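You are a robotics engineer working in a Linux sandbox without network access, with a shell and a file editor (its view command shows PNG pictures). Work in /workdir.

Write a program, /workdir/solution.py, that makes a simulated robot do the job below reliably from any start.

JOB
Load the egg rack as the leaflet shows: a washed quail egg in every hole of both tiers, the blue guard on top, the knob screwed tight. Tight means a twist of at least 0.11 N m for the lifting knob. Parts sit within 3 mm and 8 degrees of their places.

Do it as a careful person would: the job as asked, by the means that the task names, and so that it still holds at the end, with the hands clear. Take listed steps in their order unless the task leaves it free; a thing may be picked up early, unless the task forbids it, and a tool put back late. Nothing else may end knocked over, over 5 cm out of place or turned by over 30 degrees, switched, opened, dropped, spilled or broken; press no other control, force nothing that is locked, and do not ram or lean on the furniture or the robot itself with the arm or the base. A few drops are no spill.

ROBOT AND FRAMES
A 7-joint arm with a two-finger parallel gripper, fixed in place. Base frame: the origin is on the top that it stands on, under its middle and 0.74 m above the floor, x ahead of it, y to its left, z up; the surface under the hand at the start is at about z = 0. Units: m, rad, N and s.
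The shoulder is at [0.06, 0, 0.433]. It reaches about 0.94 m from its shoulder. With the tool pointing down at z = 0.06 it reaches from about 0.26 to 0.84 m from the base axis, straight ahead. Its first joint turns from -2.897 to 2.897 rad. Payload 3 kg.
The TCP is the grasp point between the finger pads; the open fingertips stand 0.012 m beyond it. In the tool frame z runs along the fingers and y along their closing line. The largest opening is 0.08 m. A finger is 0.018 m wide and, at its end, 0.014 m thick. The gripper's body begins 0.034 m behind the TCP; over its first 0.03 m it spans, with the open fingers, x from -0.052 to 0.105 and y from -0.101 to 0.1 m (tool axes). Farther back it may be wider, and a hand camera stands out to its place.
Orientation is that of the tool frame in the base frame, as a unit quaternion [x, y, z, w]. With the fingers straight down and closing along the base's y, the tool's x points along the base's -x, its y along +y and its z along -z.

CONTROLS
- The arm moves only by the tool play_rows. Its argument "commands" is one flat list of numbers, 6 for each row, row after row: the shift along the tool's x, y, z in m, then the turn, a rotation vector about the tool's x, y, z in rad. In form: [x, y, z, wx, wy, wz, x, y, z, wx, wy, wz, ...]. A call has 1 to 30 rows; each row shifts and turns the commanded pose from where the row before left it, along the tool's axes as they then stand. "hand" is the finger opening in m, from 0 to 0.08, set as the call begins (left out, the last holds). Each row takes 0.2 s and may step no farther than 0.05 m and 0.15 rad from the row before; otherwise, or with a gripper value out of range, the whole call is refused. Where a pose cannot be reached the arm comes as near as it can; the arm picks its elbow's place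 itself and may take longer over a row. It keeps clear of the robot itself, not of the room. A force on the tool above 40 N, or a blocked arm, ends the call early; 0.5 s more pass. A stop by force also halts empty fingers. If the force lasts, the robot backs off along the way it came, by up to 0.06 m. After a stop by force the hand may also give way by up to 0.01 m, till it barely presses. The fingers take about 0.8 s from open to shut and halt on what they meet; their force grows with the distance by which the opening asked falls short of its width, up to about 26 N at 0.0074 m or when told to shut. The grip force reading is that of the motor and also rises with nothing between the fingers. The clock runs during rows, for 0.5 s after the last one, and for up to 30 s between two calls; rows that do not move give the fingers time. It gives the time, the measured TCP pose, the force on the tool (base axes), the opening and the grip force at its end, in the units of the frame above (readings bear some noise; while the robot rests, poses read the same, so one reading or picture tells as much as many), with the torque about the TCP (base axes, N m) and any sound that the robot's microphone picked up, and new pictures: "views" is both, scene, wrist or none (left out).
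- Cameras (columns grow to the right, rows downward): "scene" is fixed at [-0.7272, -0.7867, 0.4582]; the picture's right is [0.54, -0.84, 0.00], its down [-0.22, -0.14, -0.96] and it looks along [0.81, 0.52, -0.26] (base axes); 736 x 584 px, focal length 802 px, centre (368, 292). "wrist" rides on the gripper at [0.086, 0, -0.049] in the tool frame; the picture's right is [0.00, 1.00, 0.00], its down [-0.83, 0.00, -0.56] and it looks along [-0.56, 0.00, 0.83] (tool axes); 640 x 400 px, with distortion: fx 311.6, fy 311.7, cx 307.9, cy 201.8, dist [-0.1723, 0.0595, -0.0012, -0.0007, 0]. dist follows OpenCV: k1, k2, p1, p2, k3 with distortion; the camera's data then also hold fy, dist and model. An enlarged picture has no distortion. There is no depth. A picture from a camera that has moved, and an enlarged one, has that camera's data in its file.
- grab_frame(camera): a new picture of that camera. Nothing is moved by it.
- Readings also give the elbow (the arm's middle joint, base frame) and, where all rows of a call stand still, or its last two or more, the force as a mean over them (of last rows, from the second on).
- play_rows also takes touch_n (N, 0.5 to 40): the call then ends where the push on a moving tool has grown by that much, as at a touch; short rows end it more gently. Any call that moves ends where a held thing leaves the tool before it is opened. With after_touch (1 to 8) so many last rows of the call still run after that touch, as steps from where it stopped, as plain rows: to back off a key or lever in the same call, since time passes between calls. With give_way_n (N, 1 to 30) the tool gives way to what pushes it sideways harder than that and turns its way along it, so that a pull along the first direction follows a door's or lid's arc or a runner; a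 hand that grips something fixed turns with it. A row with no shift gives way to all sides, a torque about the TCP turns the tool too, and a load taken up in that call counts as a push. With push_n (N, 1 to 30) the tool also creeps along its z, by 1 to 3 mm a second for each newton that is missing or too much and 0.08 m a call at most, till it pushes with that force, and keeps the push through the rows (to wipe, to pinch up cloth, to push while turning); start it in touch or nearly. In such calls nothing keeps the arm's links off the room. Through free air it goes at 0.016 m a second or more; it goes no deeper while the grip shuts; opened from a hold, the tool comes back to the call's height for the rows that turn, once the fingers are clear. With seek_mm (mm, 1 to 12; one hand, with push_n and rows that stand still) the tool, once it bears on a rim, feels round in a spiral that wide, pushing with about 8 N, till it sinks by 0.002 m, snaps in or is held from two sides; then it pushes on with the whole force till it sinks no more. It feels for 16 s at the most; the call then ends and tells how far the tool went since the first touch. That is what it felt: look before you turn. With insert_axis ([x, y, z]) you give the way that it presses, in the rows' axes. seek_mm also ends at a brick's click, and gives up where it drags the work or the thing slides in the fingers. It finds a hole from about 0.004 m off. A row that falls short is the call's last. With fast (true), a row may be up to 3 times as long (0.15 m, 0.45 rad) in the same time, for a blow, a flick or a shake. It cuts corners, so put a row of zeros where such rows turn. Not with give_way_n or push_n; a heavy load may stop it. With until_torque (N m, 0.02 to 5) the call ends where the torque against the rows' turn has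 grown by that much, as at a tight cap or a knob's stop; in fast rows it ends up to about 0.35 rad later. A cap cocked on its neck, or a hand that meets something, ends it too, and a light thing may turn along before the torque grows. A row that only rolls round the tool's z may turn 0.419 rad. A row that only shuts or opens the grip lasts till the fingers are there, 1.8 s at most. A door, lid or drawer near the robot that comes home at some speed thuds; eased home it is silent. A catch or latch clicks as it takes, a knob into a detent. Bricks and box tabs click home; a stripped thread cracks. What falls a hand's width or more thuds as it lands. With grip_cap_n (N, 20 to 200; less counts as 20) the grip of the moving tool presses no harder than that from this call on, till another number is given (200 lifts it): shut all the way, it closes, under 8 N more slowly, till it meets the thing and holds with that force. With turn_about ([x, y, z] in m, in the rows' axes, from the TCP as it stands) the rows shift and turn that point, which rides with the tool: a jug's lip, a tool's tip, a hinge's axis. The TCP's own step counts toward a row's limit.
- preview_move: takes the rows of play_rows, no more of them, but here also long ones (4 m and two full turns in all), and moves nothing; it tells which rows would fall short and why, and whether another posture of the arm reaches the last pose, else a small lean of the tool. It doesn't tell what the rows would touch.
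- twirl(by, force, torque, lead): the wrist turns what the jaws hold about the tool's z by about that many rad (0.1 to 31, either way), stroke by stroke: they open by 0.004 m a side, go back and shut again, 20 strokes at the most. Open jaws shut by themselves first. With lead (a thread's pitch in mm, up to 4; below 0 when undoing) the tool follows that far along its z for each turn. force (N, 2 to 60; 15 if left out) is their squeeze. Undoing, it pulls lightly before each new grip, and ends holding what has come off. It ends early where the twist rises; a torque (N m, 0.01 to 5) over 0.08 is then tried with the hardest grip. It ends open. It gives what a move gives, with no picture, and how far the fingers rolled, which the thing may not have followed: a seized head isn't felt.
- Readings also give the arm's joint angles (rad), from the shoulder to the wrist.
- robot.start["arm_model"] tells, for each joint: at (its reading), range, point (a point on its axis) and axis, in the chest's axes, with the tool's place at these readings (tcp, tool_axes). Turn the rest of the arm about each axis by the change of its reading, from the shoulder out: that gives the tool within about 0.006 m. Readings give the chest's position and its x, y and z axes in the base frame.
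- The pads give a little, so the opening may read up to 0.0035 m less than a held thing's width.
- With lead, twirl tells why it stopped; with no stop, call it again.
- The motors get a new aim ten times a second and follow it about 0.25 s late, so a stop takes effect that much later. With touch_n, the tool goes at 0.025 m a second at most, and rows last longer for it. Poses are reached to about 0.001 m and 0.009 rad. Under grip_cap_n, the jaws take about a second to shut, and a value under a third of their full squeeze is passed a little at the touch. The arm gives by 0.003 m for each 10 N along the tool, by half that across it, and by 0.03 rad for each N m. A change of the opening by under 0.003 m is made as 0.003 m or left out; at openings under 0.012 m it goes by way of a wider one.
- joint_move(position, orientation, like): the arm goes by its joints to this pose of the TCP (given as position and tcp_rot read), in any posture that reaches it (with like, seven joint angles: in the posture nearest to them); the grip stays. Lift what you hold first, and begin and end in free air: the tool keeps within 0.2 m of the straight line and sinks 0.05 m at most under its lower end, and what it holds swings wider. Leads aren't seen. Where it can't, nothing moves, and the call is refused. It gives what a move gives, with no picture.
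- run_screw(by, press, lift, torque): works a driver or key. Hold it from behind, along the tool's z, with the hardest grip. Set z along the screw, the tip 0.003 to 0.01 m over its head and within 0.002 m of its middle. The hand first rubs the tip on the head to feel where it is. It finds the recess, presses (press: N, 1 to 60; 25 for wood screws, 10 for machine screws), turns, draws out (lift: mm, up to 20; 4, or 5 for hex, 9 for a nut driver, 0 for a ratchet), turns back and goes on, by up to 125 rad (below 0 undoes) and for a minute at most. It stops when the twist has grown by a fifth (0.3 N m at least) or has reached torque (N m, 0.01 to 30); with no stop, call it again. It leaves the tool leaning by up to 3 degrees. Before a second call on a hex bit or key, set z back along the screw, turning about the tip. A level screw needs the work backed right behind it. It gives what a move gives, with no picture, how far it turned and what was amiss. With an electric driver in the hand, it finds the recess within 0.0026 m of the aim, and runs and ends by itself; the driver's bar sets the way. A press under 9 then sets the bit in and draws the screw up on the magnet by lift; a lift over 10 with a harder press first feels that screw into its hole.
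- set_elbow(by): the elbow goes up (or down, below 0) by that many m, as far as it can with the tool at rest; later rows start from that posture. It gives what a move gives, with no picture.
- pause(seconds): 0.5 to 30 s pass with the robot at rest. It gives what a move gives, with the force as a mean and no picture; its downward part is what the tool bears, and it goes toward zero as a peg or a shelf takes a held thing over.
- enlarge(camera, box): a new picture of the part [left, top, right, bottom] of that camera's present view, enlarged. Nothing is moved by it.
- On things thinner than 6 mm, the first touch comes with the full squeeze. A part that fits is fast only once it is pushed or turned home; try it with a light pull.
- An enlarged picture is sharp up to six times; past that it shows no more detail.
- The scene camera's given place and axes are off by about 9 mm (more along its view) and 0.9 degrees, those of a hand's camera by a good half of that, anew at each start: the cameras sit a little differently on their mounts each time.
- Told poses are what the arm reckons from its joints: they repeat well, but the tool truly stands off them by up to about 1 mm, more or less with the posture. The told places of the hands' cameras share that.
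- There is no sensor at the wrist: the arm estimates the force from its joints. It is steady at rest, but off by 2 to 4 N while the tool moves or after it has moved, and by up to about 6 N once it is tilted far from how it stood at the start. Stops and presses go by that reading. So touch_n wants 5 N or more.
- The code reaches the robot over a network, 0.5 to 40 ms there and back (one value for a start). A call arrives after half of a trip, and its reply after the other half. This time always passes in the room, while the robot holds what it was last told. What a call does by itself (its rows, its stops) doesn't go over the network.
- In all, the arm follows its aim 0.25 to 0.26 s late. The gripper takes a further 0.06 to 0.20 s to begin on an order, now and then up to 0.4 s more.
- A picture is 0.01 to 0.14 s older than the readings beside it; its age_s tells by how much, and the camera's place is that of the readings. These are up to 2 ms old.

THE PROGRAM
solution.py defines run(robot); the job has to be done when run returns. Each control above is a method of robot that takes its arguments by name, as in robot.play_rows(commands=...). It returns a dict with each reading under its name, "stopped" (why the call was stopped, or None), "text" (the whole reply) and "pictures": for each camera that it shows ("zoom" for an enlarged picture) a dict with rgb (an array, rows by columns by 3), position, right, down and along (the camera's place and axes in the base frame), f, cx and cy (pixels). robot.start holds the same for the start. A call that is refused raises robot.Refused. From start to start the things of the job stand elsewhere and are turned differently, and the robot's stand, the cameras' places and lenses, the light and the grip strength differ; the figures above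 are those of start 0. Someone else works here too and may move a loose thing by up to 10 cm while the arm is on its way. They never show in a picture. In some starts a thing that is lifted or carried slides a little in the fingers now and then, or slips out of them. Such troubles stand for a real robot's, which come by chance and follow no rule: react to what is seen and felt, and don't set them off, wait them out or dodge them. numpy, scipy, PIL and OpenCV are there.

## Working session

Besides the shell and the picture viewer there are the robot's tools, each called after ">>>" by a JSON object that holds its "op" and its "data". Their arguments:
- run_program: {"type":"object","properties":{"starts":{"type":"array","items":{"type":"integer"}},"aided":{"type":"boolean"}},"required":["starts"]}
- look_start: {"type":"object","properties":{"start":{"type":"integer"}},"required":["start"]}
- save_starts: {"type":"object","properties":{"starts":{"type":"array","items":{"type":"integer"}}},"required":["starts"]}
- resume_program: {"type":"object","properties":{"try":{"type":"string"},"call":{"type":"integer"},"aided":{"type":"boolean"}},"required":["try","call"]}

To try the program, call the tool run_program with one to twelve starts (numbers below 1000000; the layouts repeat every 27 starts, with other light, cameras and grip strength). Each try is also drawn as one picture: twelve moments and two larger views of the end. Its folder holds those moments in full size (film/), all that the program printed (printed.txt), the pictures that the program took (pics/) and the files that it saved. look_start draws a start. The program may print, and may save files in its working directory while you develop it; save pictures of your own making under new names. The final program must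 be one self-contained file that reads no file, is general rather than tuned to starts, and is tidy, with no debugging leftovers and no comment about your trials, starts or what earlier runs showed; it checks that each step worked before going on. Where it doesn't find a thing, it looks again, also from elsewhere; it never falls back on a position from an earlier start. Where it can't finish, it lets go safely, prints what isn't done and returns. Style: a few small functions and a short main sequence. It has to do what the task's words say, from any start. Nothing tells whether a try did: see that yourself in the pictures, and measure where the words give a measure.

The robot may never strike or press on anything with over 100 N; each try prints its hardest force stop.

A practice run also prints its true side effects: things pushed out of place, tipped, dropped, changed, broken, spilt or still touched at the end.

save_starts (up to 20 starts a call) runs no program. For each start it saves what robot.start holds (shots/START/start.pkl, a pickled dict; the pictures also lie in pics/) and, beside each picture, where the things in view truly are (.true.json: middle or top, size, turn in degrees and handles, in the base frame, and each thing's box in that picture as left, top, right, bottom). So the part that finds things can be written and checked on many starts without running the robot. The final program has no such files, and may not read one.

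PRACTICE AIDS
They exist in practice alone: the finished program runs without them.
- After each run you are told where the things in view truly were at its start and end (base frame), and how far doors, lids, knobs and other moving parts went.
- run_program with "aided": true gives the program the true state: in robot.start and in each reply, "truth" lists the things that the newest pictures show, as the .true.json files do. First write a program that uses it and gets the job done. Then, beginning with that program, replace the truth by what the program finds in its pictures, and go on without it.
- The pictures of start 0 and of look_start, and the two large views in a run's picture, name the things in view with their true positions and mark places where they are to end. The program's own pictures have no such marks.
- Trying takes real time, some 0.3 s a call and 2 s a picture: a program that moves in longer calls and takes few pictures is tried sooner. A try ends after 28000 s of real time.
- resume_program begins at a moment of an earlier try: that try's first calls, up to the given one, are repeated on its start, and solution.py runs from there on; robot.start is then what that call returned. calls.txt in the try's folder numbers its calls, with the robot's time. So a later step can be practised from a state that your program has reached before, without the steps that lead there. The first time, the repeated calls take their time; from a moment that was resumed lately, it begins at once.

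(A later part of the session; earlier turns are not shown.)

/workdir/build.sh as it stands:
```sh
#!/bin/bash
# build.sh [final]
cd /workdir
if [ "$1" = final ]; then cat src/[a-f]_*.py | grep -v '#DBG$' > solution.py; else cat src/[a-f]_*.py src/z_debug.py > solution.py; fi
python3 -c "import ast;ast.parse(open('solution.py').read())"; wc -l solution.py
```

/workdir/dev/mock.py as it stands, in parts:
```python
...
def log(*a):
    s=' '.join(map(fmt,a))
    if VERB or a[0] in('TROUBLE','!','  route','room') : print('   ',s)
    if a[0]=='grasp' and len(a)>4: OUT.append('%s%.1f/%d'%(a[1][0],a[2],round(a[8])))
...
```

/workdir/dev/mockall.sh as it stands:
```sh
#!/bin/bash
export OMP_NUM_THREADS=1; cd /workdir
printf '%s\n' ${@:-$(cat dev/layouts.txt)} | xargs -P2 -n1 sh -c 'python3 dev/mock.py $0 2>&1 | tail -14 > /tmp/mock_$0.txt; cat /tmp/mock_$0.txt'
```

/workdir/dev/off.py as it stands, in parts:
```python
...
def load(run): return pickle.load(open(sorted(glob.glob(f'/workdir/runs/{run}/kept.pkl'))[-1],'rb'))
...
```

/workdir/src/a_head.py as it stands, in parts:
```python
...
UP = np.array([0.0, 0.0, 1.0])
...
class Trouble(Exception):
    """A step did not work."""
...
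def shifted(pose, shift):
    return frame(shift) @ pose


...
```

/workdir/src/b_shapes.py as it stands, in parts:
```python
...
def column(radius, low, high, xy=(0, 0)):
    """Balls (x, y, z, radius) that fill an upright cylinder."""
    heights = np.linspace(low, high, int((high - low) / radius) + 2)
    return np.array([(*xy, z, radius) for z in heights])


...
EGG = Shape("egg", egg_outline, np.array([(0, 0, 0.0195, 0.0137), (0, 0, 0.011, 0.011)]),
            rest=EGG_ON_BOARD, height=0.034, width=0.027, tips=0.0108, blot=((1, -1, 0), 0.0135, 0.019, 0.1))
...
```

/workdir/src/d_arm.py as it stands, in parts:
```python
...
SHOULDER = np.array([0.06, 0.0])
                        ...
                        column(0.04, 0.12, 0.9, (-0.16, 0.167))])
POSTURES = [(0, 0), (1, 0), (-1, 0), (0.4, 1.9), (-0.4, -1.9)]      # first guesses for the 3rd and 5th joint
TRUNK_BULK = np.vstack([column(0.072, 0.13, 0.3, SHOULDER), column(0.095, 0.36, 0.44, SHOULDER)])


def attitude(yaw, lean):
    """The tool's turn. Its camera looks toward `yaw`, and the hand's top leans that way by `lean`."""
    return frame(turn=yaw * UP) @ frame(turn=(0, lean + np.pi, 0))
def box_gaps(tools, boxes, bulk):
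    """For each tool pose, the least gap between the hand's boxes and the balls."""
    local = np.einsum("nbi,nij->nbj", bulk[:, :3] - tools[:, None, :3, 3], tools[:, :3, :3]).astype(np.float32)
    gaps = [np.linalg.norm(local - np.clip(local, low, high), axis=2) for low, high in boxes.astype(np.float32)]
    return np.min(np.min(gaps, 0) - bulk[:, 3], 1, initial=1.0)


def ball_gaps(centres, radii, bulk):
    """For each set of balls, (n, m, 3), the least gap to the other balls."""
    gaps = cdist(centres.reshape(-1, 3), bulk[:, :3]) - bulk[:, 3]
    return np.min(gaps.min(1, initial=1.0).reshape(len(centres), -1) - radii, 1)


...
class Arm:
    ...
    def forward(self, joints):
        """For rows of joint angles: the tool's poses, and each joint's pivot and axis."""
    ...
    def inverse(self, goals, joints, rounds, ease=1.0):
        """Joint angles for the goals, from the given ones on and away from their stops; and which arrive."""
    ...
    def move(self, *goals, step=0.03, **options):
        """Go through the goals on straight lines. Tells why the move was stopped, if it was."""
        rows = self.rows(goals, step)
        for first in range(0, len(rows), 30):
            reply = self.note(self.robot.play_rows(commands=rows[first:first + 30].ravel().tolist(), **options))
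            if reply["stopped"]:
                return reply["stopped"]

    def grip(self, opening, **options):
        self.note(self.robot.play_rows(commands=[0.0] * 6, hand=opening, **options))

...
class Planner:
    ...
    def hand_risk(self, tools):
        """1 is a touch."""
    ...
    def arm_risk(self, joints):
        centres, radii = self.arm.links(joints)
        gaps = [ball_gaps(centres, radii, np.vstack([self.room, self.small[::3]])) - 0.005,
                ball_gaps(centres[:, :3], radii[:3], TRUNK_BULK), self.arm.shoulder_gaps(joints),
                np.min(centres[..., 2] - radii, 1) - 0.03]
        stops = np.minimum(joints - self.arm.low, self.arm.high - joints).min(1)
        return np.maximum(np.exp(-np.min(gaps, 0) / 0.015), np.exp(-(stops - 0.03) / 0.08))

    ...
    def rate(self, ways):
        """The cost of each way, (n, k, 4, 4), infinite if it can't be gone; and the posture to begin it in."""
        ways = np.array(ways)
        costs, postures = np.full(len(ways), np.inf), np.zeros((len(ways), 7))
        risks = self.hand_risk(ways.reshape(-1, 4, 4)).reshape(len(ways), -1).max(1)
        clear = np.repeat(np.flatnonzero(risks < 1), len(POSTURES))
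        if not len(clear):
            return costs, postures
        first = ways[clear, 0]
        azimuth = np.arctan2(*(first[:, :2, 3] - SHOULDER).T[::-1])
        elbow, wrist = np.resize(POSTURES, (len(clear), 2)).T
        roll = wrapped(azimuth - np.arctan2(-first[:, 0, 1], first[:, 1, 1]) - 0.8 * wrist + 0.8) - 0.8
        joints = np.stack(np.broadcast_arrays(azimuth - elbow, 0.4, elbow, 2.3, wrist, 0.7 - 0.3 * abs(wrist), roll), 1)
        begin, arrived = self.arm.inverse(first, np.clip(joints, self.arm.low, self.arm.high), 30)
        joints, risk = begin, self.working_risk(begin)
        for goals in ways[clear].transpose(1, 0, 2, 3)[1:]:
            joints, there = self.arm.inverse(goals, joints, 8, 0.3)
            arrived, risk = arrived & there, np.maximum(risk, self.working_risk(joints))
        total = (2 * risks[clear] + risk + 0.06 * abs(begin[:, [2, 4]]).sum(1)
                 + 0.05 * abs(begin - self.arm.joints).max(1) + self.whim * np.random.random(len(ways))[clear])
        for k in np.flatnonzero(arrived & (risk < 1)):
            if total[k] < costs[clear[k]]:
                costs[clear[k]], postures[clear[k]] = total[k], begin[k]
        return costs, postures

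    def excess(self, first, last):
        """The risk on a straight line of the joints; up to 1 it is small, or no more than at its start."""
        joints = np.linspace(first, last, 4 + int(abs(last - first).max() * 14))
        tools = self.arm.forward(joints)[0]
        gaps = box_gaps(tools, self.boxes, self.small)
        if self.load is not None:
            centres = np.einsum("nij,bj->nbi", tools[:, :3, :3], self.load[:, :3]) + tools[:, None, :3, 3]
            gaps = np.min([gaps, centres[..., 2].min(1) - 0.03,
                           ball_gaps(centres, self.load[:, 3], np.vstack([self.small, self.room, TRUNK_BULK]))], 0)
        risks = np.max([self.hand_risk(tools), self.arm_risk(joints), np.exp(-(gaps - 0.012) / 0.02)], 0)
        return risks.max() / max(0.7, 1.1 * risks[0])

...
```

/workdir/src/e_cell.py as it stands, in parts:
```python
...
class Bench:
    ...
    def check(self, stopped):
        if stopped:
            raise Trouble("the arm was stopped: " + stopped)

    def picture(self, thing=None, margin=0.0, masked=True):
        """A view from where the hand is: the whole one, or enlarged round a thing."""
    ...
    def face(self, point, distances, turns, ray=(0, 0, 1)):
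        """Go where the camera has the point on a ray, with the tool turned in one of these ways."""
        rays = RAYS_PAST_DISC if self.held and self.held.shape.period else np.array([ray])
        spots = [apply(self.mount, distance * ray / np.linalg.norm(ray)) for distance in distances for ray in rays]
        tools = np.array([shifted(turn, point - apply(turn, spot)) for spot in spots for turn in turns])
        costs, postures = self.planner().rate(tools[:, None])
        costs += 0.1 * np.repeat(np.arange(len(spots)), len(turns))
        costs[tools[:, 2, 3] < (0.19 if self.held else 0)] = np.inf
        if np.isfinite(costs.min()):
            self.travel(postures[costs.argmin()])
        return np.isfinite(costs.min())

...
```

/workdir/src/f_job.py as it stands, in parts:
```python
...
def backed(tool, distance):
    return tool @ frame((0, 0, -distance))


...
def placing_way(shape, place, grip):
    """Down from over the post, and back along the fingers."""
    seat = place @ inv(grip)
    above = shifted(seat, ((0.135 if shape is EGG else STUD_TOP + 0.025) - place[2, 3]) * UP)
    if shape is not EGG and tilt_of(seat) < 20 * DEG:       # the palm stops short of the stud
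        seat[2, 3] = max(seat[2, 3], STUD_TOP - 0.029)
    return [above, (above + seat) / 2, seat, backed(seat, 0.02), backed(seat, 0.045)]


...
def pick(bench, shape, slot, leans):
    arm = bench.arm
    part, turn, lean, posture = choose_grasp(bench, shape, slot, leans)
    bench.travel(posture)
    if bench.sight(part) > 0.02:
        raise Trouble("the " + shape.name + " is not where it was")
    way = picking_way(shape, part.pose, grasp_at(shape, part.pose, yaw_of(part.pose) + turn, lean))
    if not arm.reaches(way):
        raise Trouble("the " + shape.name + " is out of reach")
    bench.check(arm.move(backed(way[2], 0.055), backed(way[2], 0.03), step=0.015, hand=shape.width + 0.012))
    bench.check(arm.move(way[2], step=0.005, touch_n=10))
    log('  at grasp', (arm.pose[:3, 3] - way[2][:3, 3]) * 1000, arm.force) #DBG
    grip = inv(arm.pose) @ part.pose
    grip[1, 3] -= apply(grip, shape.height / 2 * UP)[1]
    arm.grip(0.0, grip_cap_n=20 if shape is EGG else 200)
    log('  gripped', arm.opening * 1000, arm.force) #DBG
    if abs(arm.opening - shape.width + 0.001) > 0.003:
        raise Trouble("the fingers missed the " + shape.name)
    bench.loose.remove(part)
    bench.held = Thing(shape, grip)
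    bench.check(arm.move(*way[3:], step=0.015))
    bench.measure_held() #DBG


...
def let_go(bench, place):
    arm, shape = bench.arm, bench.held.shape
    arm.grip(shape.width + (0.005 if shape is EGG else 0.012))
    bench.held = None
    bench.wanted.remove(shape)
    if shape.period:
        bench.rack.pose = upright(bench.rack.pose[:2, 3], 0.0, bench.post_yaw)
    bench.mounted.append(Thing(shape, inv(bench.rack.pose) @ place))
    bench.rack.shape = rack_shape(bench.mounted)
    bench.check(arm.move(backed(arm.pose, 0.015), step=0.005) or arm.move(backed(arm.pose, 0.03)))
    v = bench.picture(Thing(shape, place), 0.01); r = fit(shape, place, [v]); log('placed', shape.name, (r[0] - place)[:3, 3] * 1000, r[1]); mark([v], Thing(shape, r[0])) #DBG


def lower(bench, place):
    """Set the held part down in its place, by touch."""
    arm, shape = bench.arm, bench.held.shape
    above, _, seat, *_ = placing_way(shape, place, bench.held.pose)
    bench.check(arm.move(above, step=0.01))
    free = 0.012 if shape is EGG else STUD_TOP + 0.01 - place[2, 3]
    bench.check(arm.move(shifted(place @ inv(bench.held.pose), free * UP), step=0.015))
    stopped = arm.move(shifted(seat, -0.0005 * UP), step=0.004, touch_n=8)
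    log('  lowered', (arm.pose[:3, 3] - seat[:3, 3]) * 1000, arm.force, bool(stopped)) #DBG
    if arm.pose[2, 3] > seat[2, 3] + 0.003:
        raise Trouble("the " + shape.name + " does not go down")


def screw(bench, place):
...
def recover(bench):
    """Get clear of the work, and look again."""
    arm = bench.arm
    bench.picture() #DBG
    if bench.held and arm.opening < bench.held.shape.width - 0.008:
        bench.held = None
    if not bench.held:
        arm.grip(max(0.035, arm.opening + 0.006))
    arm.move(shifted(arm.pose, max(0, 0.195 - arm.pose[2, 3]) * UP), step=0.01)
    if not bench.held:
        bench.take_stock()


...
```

```bash
cd /workdir && python3 - <<'E'
s=open('/workdir/src/d_arm.py').read()
i=s.index('    def excess(self, first, last):')
s=s[:i]+'''    def clear(self, first, last):
        """Whether the risk on a straight line of the joints is small, or no more than at its start."""
        joints = np.linspace(first, last, 4 + int(abs(last - first).max() * 14))
        tools = self.arm.forward(joints)[0]
        gaps = box_gaps(tools, self.boxes, self.small)
        if self.load is not None:
            centres = np.einsum("nij,bj->nbi", tools[:, :3, :3], self.load[:, :3]) + tools[:, None, :3, 3]
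            gaps = np.min([gaps, centres[..., 2].min(1) - 0.03,
                           ball_gaps(centres, self.load[:, 3], np.vstack([self.small, self.room, TRUNK_BULK]))], 0)
        risks = np.array([self.hand_risk(tools), self.arm_risk(joints), np.exp(-(gaps - 0.012) / 0.02)])
        return np.all(risks <= np.maximum(0.7, 1.05 * risks[:, :1]))

    def way_up(self, joints):
        """From this posture to the height for travel, if the way is clear."""
        tool = self.arm.forward(joints[None])[0]
        rise = TRAVEL_HEIGHT - tool[0, 2, 3]
        (above,), (arrived,) = self.arm.inverse(shifted(tool, rise * UP), joints[None], 10, 0.3)
        return [joints, above] if rise > 0.015 and arrived and self.clear(joints, above) else [joints]

    def route(self, goal):
        """Postures that lead to the goal: ways branch out from both ends toward high postures till two meet."""
        trees = [[self.way_up(end)] for end in (self.arm.joints, goal)]
        for turn in range(400):
            way = trees[turn % 2][-1]
            if turn:
                target = self.arm.joints + CHANCE.random(7) * (goal - self.arm.joints)
                target = target * [1, 0, 0.3, 0, 1, 0, 1] + [0, 0, 0, 2.3, 0, 0.8, 0] + CHANCE.normal(0, 0.25, 7)
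                way = min(trees[turn % 2], key=lambda known: np.linalg.norm(known[-1] - target))
                way = way + [way[-1] + (target - way[-1]) * CHANCE.uniform(0.15, 1)]
                if not self.clear(*way[-2:]):
                    continue
                trees[turn % 2].append(way)
            other = min(trees[1 - turn % 2], key=lambda known: np.linalg.norm(known[-1] - way[-1]))
            if all(self.clear(end, (way[-1] + other[-1]) / 2) for end in (way[-1], other[-1])):
                log('  route', turn, len(way + other)) if turn > 20 else 0 #DBG
                return (other + way[::-1] if turn % 2 else way + other[::-1])[1:]
        raise Trouble("there is no clear way for the arm")

'''
s=s.replace("np.random.random(len(ways))","CHANCE.random(len(ways))")
s=s.replace('''TRUNK_BULK = np.vstack([column(0.072, 0.13, 0.3, SHOULDER), column(0.095, 0.36, 0.44, SHOULDER)])
''','''TRUNK_BULK = np.vstack([column(0.072, 0.13, 0.3, SHOULDER), column(0.095, 0.36, 0.44, SHOULDER)])
POSTURES = [(0, 0), (1, 0), (-1, 0), (0.4, 1.9), (-0.4, -1.9)]      # first guesses for the 3rd and 5th joint
TRAVEL_HEIGHT = 0.195
CHANCE = np.random.default_rng(0)
''').replace('''POSTURES = [(0, 0), (1, 0), (-1, 0), (0.4, 1.9), (-0.4, -1.9)]      # first guesses for the 3rd and 5th joint
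TRUNK''','TRUNK')
open('/workdir/src/d_arm.py','w').write(s)
E
sed -i 's/0.195 - arm.pose/TRAVEL_HEIGHT - arm.pose/' src/f_job.py; sed -i 's/(0.19 if self.held else 0)/(TRAVEL_HEIGHT if self.held else 0)/' src/e_cell.py; dev/mockall.sh; ./build.sh
```

```text
011_start1 calls 546 29s t0.8/45 e1.6/10 e1.5/20 e1.3/10 e0.9/10 e0.9/10 e1.3/10 s4.8/0 t0.7/45 e2.1/20 e2.1/20 e1.9/10 e1.8/10 e1.7/10 e1.5/10 g1.5/0 k0.8/0
    room [330.50 -95.50] [368.09 -109.18] 0.20 20.00 [-0.27 0.08 -0.02 2.78 -0.17 0.62 -0.14]
      route 66 10
      route 168 9
    TROUBLE there is no clear way for the arm
    ! row falls short
011_start0 calls 588 35s t0.8/45 e1.6/10 e1.1/10 e1.3/20 e0.9/10 e0.9/10 e1.3/10 s1.3/45 t0.9/45 e1.6/0 e1.5/20 e1.6/20 e1.9/20 e1.5/10 e1.2/10 e2.0/0 g1.0/0 k1.0/0
    room [322.50 121.50] [360.09 135.18] 0.21 20.00 [0.55 0.08 -0.03 2.80 -0.31 0.60 -0.25]
011_start2 calls 554 27s t0.8/45 e1.5/20 e1.4/20 e1.0/10 e0.9/10 e1.0/10 e1.3/10 s2.8/45 t0.5/45 e1.8/20 e1.8/20 e2.2/10 e1.5/10 e2.1/10 e1.9/10 g1.1/0 k0.7/0
      route 108 9
    TROUBLE there is no clear way for the arm
    ! row falls short
011_start5 calls 557 35s t0.8/45 e1.7/20 e1.1/20 e1.5/20 e1.0/10 e0.9/10 e1.3/10 s1.3/45 t0.5/45 e1.8/0 e1.5/20 e1.8/30 e2.3/20 e1.2/10 e1.6/10 e2.2/10 g1.3/0 k0.7/0
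011_start6 calls 531 29s t0.8/45 e1.6/20 e1.4/20 e1.2/20 e1.0/10 e1.0/10 e1.6/10 s1.2/45 t0.5/45 e2.0/20 e2.1/30 e1.9/10 e1.7/10 e1.7/10 e1.6/0 g1.1/0 k0.7/0
    TROUBLE there is no clear way for the arm
011_start7 calls 567 38s t0.8/45 e1.7/20 e1.6/20 e1.8/10 e1.3/20 e1.0/10 e1.0/10 e1.3/10 s3.7/0 t0.6/45 e2.0/20 e2.0/20 e1.8/20 e1.5/10 e1.5/10 e1.4/10 g1.4/0 k0.8/0
009_start3 calls 546 26s t0.9/45 e1.1/10 e1.0/10 e1.1/10 e1.1/20 e1.1/10 e1.5/10 s1.3/45 t0.6/45 e1.5/10 e1.4/0 e1.8/0 e1.9/30 e1.8/30 e3.2/30 g0.5/0 k1.8/40 k0.2/0
    room [308.50 121.50] [343.14 141.50] 0.26 20.00 [0.57 0.05 -0.03 2.83 -0.30 0.59 -0.23]
009_start20 calls 559 29s t0.8/45 e1.6/10 e1.6/20 e1.2/10 e1.0/20 e0.9/10 e1.2/10 s1.7/45 t0.5/45 e2.0/20 e2.1/20 e1.6/10 e1.5/10 e1.5/10 e2.0/0 g1.3/0 k1.0/0
1232 solution.py
```

```bash
cd /workdir && python3 - <<'E'
def sub(f,a,b):
    s=open(f).read(); assert s.count(a)==1,(f,a,s.count(a)); open(f,'w').write(s.replace(a,b))
F='src/f_job.py'
sub(F,'''    return [above, (above + seat) / 2, seat, backed(seat, 0.02), backed(seat, 0.045)]
''','''    return [above, (above + seat) / 2, seat, backed(seat, 0.015), backed(seat, 0.045)] + [above] * (shape is EGG)
''')
sub(F,'''    arm.grip(shape.width + (0.005 if shape is EGG else 0.012))
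''','''    way = placing_way(shape, place, bench.held.pose)
    arm.grip(shape.width + (0.005 if shape is EGG else 0.012))
''')
sub(F,'''arm.move(backed(arm.pose, 0.03)))''','''arm.move(*way[4:]))''')
sub(F,'''    if arm.pose[2, 3] > seat[2, 3] + 0.003:
''','''    if arm.pose[2, 3] > seat[2, 3] + 0.003:
        bench.picture() #DBG
        arm.move(shifted(arm.pose, (above[2, 3] - arm.pose[2, 3]) * UP), step=0.008)
''')
sub(F,'''    bench.check(arm.move(way[2], step=0.005, touch_n=10))
''','''    if arm.move(way[2], step=0.005, touch_n=10):
        arm.move(way[1], way[0], step=0.015)
        raise Trouble("something is in the way of the fingers")
''')
sub(F,'''    if abs(arm.opening - shape.width + 0.001) > 0.003:
''','''    if abs(arm.opening - shape.width + 0.001) > 0.003:
        arm.grip(max(shape.width, arm.opening) + 0.012)
        arm.move(way[1], way[0], step=0.015)
''')
sub(F,'''        arm.grip(max(0.035, arm.opening + 0.006))
    arm.move(shifted(arm.pose, max(0, TRAVEL_HEIGHT - arm.pose[2, 3]) * UP), step=0.01)
    if not bench.held:
''','''        arm.grip(max(0.035, arm.opening))
''')
E
dev/mockall.sh; ./build.sh
```

```text
    room [330.50 -95.50] [368.09 -109.18] 0.20 20.00 [-0.27 0.08 -0.02 2.78 -0.17 0.62 -0.14]
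      route 66 10
011_start0 calls 574 28s t0.8/45 e1.6/10 e1.0/10 e1.3/20 e0.9/10 e0.8/10 e1.3/10 s1.3/45 t0.9/45 e1.8/20 e1.4/20 e1.9/20 e1.5/10 e1.2/10 e2.0/0 g1.0/0 k1.0/0
011_start1 calls 540 30s t0.8/45 e1.7/10 e1.5/20 e1.3/10 e0.9/10 e0.9/10 e1.3/10 s4.8/0 t0.7/45 e2.1/20 e2.0/20 e1.8/10 e1.8/10 e1.7/10 e1.5/10 g1.5/0 k0.9/0
    room [322.50 121.50] [360.09 135.18] 0.21 20.00 [0.55 0.08 -0.03 2.80 -0.31 0.60 -0.25]
011_start2 calls 552 29s t0.8/45 e1.5/20 e1.4/20 e1.0/10 e0.9/10 e1.0/10 e1.3/10 s2.8/45 t0.5/45 e1.8/20 e1.8/20 e2.2/10 e1.5/10 e2.1/10 e1.9/10 g1.1/0 k0.7/0
      route 29 8
011_start5 calls 541 29s t0.8/45 e1.7/20 e1.1/20 e1.5/20 e0.9/10 e0.9/10 e1.3/10 s1.3/45 t0.5/45 e1.9/20 e1.5/20 e2.3/20 e1.2/10 e1.6/10 e2.2/10 g1.3/0 k0.7/0
011_start6 calls 531 29s t0.8/45 e1.6/20 e1.3/20 e1.1/20 e1.0/10 e1.0/10 e1.6/10 s1.2/45 t0.5/45 e2.0/20 e2.1/30 e1.9/10 e1.7/10 e1.7/10 e1.6/0 g1.1/0 k0.7/0
011_start7 calls 549 29s t0.8/45 e1.7/20 e1.6/20 e1.1/20 e1.0/10 e1.0/10 e1.3/10 s3.7/0 t0.6/45 e2.1/20 e2.0/20 e1.8/20 e1.5/10 e1.5/10 e1.4/10 g1.4/0 k0.8/0
009_start3 calls 546 27s t0.9/45 e1.1/10 e1.0/10 e1.1/10 e1.1/20 e1.1/10 e1.5/10 s1.3/45 t0.6/45 e1.5/10 e1.4/0 e1.8/0 e1.9/30 e1.8/30 e3.2/30 g0.5/0 k1.8/40 k0.2/0
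    room [308.50 121.50] [343.14 141.50] 0.26 20.00 [0.57 0.05 -0.03 2.83 -0.30 0.59 -0.23]
009_start20 calls 559 29s t0.8/45 e1.6/10 e1.5/20 e1.1/10 e1.0/20 e0.9/10 e1.2/10 s1.7/45 t0.5/45 e2.0/20 e2.0/20 e1.6/10 e1.5/10 e1.5/10 e2.0/0 g1.3/0 k1.0/0
1237 solution.py
```

>>> {"op": "run_program", "data": {"starts": [0,1,6,7], "aided": true}}

```text
start 0: the program ran to its end; ended at 444 s after 367 calls; force stops 0; side effects: er spacer is still touched; picture: runs/014_start0/film.png
truly, at the start (base frame, m): egg rack foot middle [0.339, -0.101, 0.067], turned -126.0 degrees; egg tier middle [0.151, -0.176, 0.027], turned -137.0 degrees; washed quail egg middle [0.489, 0.186, 0.03], turned -135.0 degrees; washed quail egg middle [0.453, 0.15, 0.03], turned -45.0 degrees; washed quail egg middle [0.416, 0.113, 0.03], turned 45.0 degrees; washed quail egg middle [0.379, 0.076, 0.03], turned 135.0 degrees; washed quail egg middle [0.526, 0.15, 0.03], turned -135.0 degrees; washed quail egg middle [0.489, 0.113, 0.03], turned -45.0 degrees; egg tier middle [0.034, -0.286, 0.027], turned -137.0 degrees; washed quail egg middle [0.453, 0.076, 0.03], turned 45.0 degrees; washed quail egg middle [0.416, 0.04, 0.03], turned 135.0 degrees; washed quail egg middle [0.563, 0.113, 0.03], turned -135.0 degrees; washed quail egg middle [0.526, 0.076, 0.03], turned -45.0 degrees; washed quail egg middle [0.489, 0.04, 0.03], turned 45.0 degrees; washed quail egg middle [0.452, 0.003, 0.03], turned 135.0 degrees; orange spacer middle [0.188, -0.359, 0.018], turned 49.0 degrees
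truly, at the end (base frame, m): egg rack foot middle [0.374, -0.099, 0.067], turned -126.0 degrees; egg tier middle [0.151, -0.176, 0.027], turned -137.0 degrees; washed quail egg middle [0.49, 0.187, 0.03], turned -137.0 degrees; washed quail egg middle [0.42, -0.104, 0.035], turned -106.0 degrees; washed quail egg middle [0.392, -0.141, 0.036], turned 3.0 degrees; washed quail egg middle [0.328, -0.094, 0.036], turned 2.0 degrees; washed quail egg middle [0.526, 0.15, 0.03], turned -137.0 degrees; washed quail egg middle [0.401, -0.062, 0.036], turned -35.0 degrees; egg tier middle [0.374, -0.099, 0.041], turned -6.0 degrees; washed quail egg middle [0.355, -0.057, 0.036], turned 105.0 degrees; washed quail egg middle [0.346, -0.136, 0.036], turned 58.0 degrees; washed quail egg middle [0.563, 0.113, 0.03], turned -137.0 degrees; washed quail egg middle [0.526, 0.077, 0.03], turned -46.0 degrees; washed quail egg middle [0.489, 0.04, 0.03], turned 43.0 degrees; washed quail egg middle [0.452, 0.004, 0.03], turned 134.0 degrees; orange spacer middle [0.375, -0.099, 0.163], turned -83.0 degrees
, in lower
    raise Trouble("the " + shape.name + " does not go down")
<run_path>.Trouble: the spacer does not go down

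mounted 7 real 266 s, cpu 37 s

start 1: the program ran to its end; ended at 809 s after 560 calls; force stops 0; side effects: none; picture: runs/014_start1/film.png
truly, at the start (base frame, m): egg rack foot middle [0.35, 0.132, 0.067], turned -82.0 degrees; egg tier middle [0.221, -0.054, 0.027], turned -89.0 degrees; washed quail egg middle [0.214, 0.428, 0.03], turned -90.0 degrees; washed quail egg middle [0.214, 0.376, 0.03], turned 0.0 degrees; washed quail egg middle [0.214, 0.324, 0.03], turned 90.0 degrees; washed quail egg middle [0.214, 0.272, 0.03], turned 180.0 degrees; washed quail egg middle [0.266, 0.428, 0.03], turned -90.0 degrees; washed quail egg middle [0.266, 0.376, 0.03], turned 0.0 degrees; egg tier middle [0.223, -0.214, 0.027], turned -89.0 degrees; washed quail egg middle [0.266, 0.324, 0.03], turned 90.0 degrees; washed quail egg middle [0.266, 0.272, 0.03], turned 180.0 degrees; washed quail egg middle [0.318, 0.428, 0.03], turned -90.0 degrees; washed quail egg middle [0.318, 0.376, 0.03], turned 0.0 degrees; washed quail egg middle [0.318, 0.324, 0.03], turned 90.0 degrees; washed quail egg middle [0.318, 0.272, 0.03], turned 180.0 degrees; orange spacer middle [0.407, -0.135, 0.018], turned -89.0 degrees
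truly, at the end (base frame, m): egg rack foot middle [0.35, 0.13, 0.067], turned -84.0 degrees; egg tier middle [0.35, 0.13, 0.089], turned -26.0 degrees; washed quail egg middle [0.388, 0.157, 0.036], turned -2.0 degrees; washed quail egg middle [0.354, 0.084, 0.084], turned 61.0 degrees; washed quail egg middle [0.308, 0.149, 0.036], turned 62.0 degrees; egg tier middle [0.35, 0.13, 0.041], turned -24.0 degrees; washed quail egg middle [0.346, 0.176, 0.036], turned 98.0 degrees; washed quail egg middle [0.312, 0.104, 0.084], turned 103.0 degrees; washed quail egg middle [0.347, 0.176, 0.085], turned -44.0 degrees; washed quail egg middle [0.388, 0.156, 0.085], turned 38.0 degrees; washed quail egg middle [0.309, 0.15, 0.084], turned 146.0 degrees; washed quail egg middle [0.392, 0.11, 0.085], turned 47.0 degrees; blue egg guard middle [0.35, 0.13, 0.114], turned -84.0 degrees; lifting knob middle [0.35, 0.13, 0.137], turned 161.0 degrees; egg rack leaflet middle [0.617, 0.154, 0.133], turned -94.0 degrees; green egg board middle [0.27, 0.35, 0.016], turned -90.0 degrees
mounted 17 real 489 s, cpu 51 s

start 6: the program ran to its end; ended at 774 s after 534 calls; force stops 0; side effects: none; picture: runs/014_start6/film.png
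truly, at the start (base frame, m): egg rack foot middle [0.382, 0.089, 0.067], turned 91.0 degrees; egg tier middle [0.253, -0.092, 0.027], turned -89.0 degrees; washed quail egg middle [0.214, 0.378, 0.03], turned -90.0 degrees; washed quail egg middle [0.214, 0.326, 0.03], turned 0.0 degrees; washed quail egg middle [0.214, 0.274, 0.03], turned 90.0 degrees; washed quail egg middle [0.214, 0.222, 0.03], turned 180.0 degrees; washed quail egg middle [0.266, 0.378, 0.03], turned -90.0 degrees; washed quail egg middle [0.266, 0.326, 0.03], turned 0.0 degrees; egg tier middle [0.255, -0.252, 0.027], turned -89.0 degrees; washed quail egg middle [0.266, 0.274, 0.03], turned 90.0 degrees; washed quail egg middle [0.266, 0.222, 0.03], turned 180.0 degrees; washed quail egg middle [0.318, 0.378, 0.03], turned -90.0 degrees; washed quail egg middle [0.318, 0.326, 0.03], turned 0.0 degrees; washed quail egg middle [0.318, 0.274, 0.03], turned 90.0 degrees; washed quail egg middle [0.318, 0.222, 0.03], turned 180.0 degrees; orange spacer middle [0.375, -0.193, 0.018], turned -1.0 degrees
truly, at the end (base frame, m): egg rack foot middle [0.382, 0.088, 0.067], turned 90.0 degrees; egg tier middle [0.382, 0.088, 0.089], turned -92.0 degrees; washed quail egg middle [0.342, 0.111, 0.036], turned -57.0 degrees; washed quail egg middle [0.381, 0.042, 0.085], turned 42.0 degrees; washed quail egg middle [0.343, 0.065, 0.036], turned -147.0 degrees; egg tier middle [0.382, 0.088, 0.041], turned 30.0 degrees; washed quail egg middle [0.382, 0.134, 0.036], turned 89.0 degrees; washed quail egg middle [0.342, 0.067, 0.084], turned 78.0 degrees; washed quail egg middle [0.384, 0.134, 0.084], turned -55.0 degrees; washed quail egg middle [0.423, 0.11, 0.084], turned 29.0 degrees; washed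 quail egg middle [0.344, 0.112, 0.085], turned -167.0 degrees; washed quail egg middle [0.421, 0.064, 0.084], turned 174.0 degrees; blue egg guard middle [0.382, 0.088, 0.114], turned -91.0 degrees; lifting knob middle [0.382, 0.088, 0.137], turned 68.0 degrees; egg rack leaflet middle [0.616, 0.135, 0.133], turned -80.0 degrees; green egg board middle [0.27, 0.299, 0.016], turned -90.0 degrees
mounted 17 real 466 s, cpu 50 s

start 7: the program ran to its end; ended at 801 s after 539 calls; force stops 0; side effects: none; picture: runs/014_start7/film.png
truly, at the start (base frame, m): egg rack foot middle [0.347, 0.12, 0.067], turned -80.0 degrees; egg tier middle [0.254, -0.07, 0.027], turned -92.0 degrees; washed quail egg middle [0.214, 0.428, 0.03], turned -90.0 degrees; washed quail egg middle [0.214, 0.376, 0.03], turned 0.0 degrees; washed quail egg middle [0.214, 0.324, 0.03], turned 90.0 degrees; washed quail egg middle [0.214, 0.272, 0.03], turned 180.0 degrees; washed quail egg middle [0.266, 0.428, 0.03], turned -90.0 degrees; washed quail egg middle [0.266, 0.376, 0.03], turned 0.0 degrees; egg tier middle [0.248, -0.23, 0.027], turned -92.0 degrees; washed quail egg middle [0.266, 0.324, 0.03], turned 90.0 degrees; washed quail egg middle [0.266, 0.272, 0.03], turned 180.0 degrees; washed quail egg middle [0.318, 0.428, 0.03], turned -90.0 degrees; washed quail egg middle [0.318, 0.376, 0.03], turned 0.0 degrees; washed quail egg middle [0.318, 0.324, 0.03], turned 90.0 degrees; washed quail egg middle [0.318, 0.272, 0.03], turned 180.0 degrees; orange spacer middle [0.411, -0.281, 0.018], turned 116.0 degrees
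truly, at the end (base frame, m): egg rack foot middle [0.346, 0.12, 0.067], turned -81.0 degrees; egg tier middle [0.346, 0.12, 0.089], turned -18.0 degrees; washed quail egg middle [0.303, 0.137, 0.036], turned -6.0 degrees; washed quail egg middle [0.382, 0.149, 0.036], turned -7.0 degrees; washed quail egg middle [0.355, 0.075, 0.084], turned 65.0 degrees; egg tier middle [0.346, 0.121, 0.041], turned 38.0 degrees; washed quail egg middle [0.339, 0.166, 0.036], turned 99.0 degrees; washed quail egg middle [0.312, 0.09, 0.085], turned 13.0 degrees; washed quail egg middle [0.389, 0.106, 0.085], turned -109.0 degrees; washed quail egg middle [0.337, 0.165, 0.085], turned 8.0 degrees; washed quail egg middle [0.38, 0.151, 0.085], turned 126.0 degrees; washed quail egg middle [0.302, 0.134, 0.084], turned -113.0 degrees; blue egg guard middle [0.346, 0.12, 0.114], turned -141.0 degrees; lifting knob middle [0.346, 0.12, 0.137], turned 37.0 degrees; egg rack leaflet middle [0.589, 0.14, 0.133], turned -90.0 degrees; green egg board middle [0.269, 0.351, 0.016], turned -90.0 degrees
mounted 17 real 475 s, cpu 50 s
```

```bash
cd /workdir && python3 dev/sum.py '014*' | head -80; wc -l src/*.py
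```

```text
== 014_start0

     42 calib rms 0.14 6 [0.65 3.53 2.37] [-0.21 0.01 -0.06]

     64 post (338.5 -101.3 0.0 y-5.3 t0.0) 0.72 pic 15,16,17

     64 room [338.51 -101.33] [375.00 -99.00] 0.18 20.00 [-0.30 0.11 -0.01 2.75 -0.12 0.63 -0.11]

     67 POSTURE [-0.30 0.02 -0.01 2.75 -0.11 0.72 -0.12] [0.00 0.02 -0.31 2.76 -0.10 0.71 -0.13]
 |ra m0.57 d0.2 w10.0
     73   carried 10.00 [0.00 -0.20 -8.40]

     89 post (373.8 -98.8 0.0 y-5.7 t0.0) 0.68 pic 20,21,22

 89 tier c0.79/0.71 l45 |ti m0.99 d0.8 w20.3 |h[-0.0,0.1,-0.1] t0.2 m0.93 p24 q5 -0.82 |ra m0.64 d0.1 |h[0.5,0.4,-10.0] t0.9 m0.86 p26 |z-0.0
    117 placed tier [0.38 -0.30 0.00] 0.93 pic 27

117 egg c1.54/1.43 l20 |eg m0.80 d0.9 w25.3 |h[0.0,0.0,-0.2] m0.65 p29 q5 1.50 |ra m0.86 d0.4 |h[0.0,0.0,-0.0] m0.78 p31 |z-0.2
    144 placed egg [0.13 -0.06 0.00] 0.94 pic 32

144 egg c1.16/1.01 l20 |eg m0.70 d0.5 w25.3 |h[0.0,0.0,-0.5] m0.72 p34 q5 0.64 |ra m0.87 d0.5 |h[0.0,0.0,0.0] m0.75 p36 |z-0.0
    172 placed egg [-0.46 0.43 0.00] 0.83 pic 37

172 egg c1.26/1.16 l20 |eg m0.88 d0.6 w25.3 |h[0.0,0.0,-0.2] m0.73 p39 q5 -0.84 |ra m0.89 d0.3 |h[0.0,0.0,0.0] m0.82 p41 |z-0.1
    199 placed egg [0.77 0.10 0.00] 0.98 pic 42

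199 egg c0.90/0.81 l10 |eg m0.80 d0.7 w25.5 |h[0.0,0.0,0.0] m0.42 p44 q5 -0.02 |ra m0.91 d0.2 |h[0.0,0.0,0.3] m0.50 p46 |z-0.1
    226 placed egg [-0.07 0.57 0.00] 0.95 pic 47

226 egg c0.95/0.84 l10 |eg m0.83 d1.1 w25.3 |h[0.0,0.0,-0.3] m0.78 p49 q5 -0.09 |ra m0.76 d0.2 |h[0.0,0.0,0.0] m0.78 p51 |z-0.3
    253 placed egg [-0.27 -0.54 0.00] 0.84 pic 52

253 egg c1.29/1.24 l10 |eg m0.81 d1.6 w25.7 |h[0.0,0.0,-0.5] m0.79 p54 q5 0.15 |ra m0.81 d0.0 |h[0.0,0.0,-0.1] m0.79 p56 |z-0.5
    280 placed egg [-0.61 -0.09 0.00] 0.89 pic 57

280 spacer c1.38/0.69 l45
    282 POSTURE [-0.93 0.02 0.07 2.81 1.16 0.58 0.30] [-0.60 0.02 -0.26 2.81 1.17 0.59 0.29]
 |sp m0.91 d2.1 w22.2 |h[0.0,0.0,2.5] m0.55 p59 q5 0.77 |ra m0.83 d0.1 |h[0.0,0.0,0.5] m0.57 p61 |z3.0T
    307 TROUBLE the spacer does not go down
 q5 -0.47 |ra m0.81 d1.0 |h[0.0,0.0,0.0] m0.64 p65 |z3.0T
    322 TROUBLE the spacer does not go down
 q5 -0.47 |ra m0.84 d0.3 |h[0.0,0.0,0.1] m0.74 p69 |z3.1T
    337 TROUBLE the spacer does not go down
 q5 -0.85 |ra m0.80 d0.0 |h[0.0,0.0,0.1] m0.64 p73 |z3.2T
    352 TROUBLE the spacer does not go down
 q5 -0.47 |ra m0.76 d0.4 |h[0.0,0.0,0.0] m0.67 p77 |z3.3T
    367 TROUBLE the spacer does not go down

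== 014_start1

     48 calib rms 0.28 6 [-2.10 5.77 -2.89] [-0.10 -0.49 -0.07]

     69 post (349.9 131.2 0.0 y-21.6 t0.0) 0.64 pic 15,16,17

 69 tier c0.76/0.69 l45 |ti m0.99 d0.8 w20.1 |h[-0.1,-0.2,0.4] t0.2 m0.97 p19 q5 -0.13 |ra m0.70 d0.3 |h[-0.1,0.0,0.0] t0.1 m0.97 p21 |z0.3
    101 placed tier [-0.48 -0.59 0.00] 0.88 pic 22

101 egg c1.62/1.47 l20 |eg m0.86 d1.1 w25.5 |h[0.0,0.0,-0.4] m0.80 p24 q5 1.55
    113   route 31 11
 |ra m0.84 d0.4 |h[0.0,0.0,-0.1] m0.60 p26 |z-0.8
    135 placed egg [-0.10 0.46 0.00] 0.97 pic 27

135 egg c1.07/0.98 l20 |eg m0.78 d1.4 w25.5 |h[0.0,0.0,0.0] m0.73 p29 q5 0.45 |ra m0.85 d0.5 |h[0.0,0.0,-0.1] m0.71 p31 |z-0.2
    164 placed egg [-0.11 0.53 0.00] 0.84 pic 32

164 egg c1.44/1.28 l20 |eg m0.78 d1.8 w25.2 |h[0.0,0.0,-0.1] m0.62 p34 q5 -0.93 |ra m0.83 d0.3 |h[0.0,0.0,-0.1] m0.67 p36 |z-0.3
    191 placed egg [0.43 0.03 0.00] 0.88 pic 37

191 egg c0.93/0.87 l20 |eg m0.77 d1.8 w25.5 |h[0.0,0.0,-0.3] m0.61 p39 q5 -0.06 |ra m0.84 d0.1 |h[0.0,0.0,0.0] m0.66 p41 |z-0.1
    218 placed egg [0.19 0.56 0.00] 0.86 pic 42

218 egg c0.92/0.77 l10 |eg m0.94 d1.9 w25.5 |h[0.0,0.0,-0.4] m0.76 p44 q5 -0.10 |ra m0.80 d0.4 |h[0.0,0.0,-0.0] m0.71 p46 |z-0.6
    245 placed egg [0.10 0.07 0.00] 0.97 pic 47

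245 egg c1.34/1.19 l10 |eg m0.86 d2.3 w25.2 |h[0.0,0.0,-0.3] m0.70 p49 q5 0.11 |ra m0.74 d0.4 |h[0.0,0.0,-0.1] m0.61 p51 |z-0.0
    272 placed egg [0.16 -0.27 0.00] 0.84 pic 52

272 spacer c4.69/3.36 l0 |sp m0.94 d1.5 w22.4 |h[0.0,0.0,-0.0] m0.47 p54 q5 1.37
    284   route 32 9

   71 src/a_head.py
  192 src/b_shapes.py
  204 src/c_vision.py
  246 src/d_arm.py
  210 src/e_cell.py
  269 src/f_job.py
   45 src/z_debug.py
 1237 totalTraceback (most recent call last):
  File "/workdir/dev/sum.py", line 11, in <module>
    print(out); out='%s %s c%s/%s l%s'%(l[:3],w[1],w[2],w[3],l.split('lean ')[1].split('.')[0])
    ~~~~~^^^^^
BrokenPipeError: [Errno 32] Broken pipe
```

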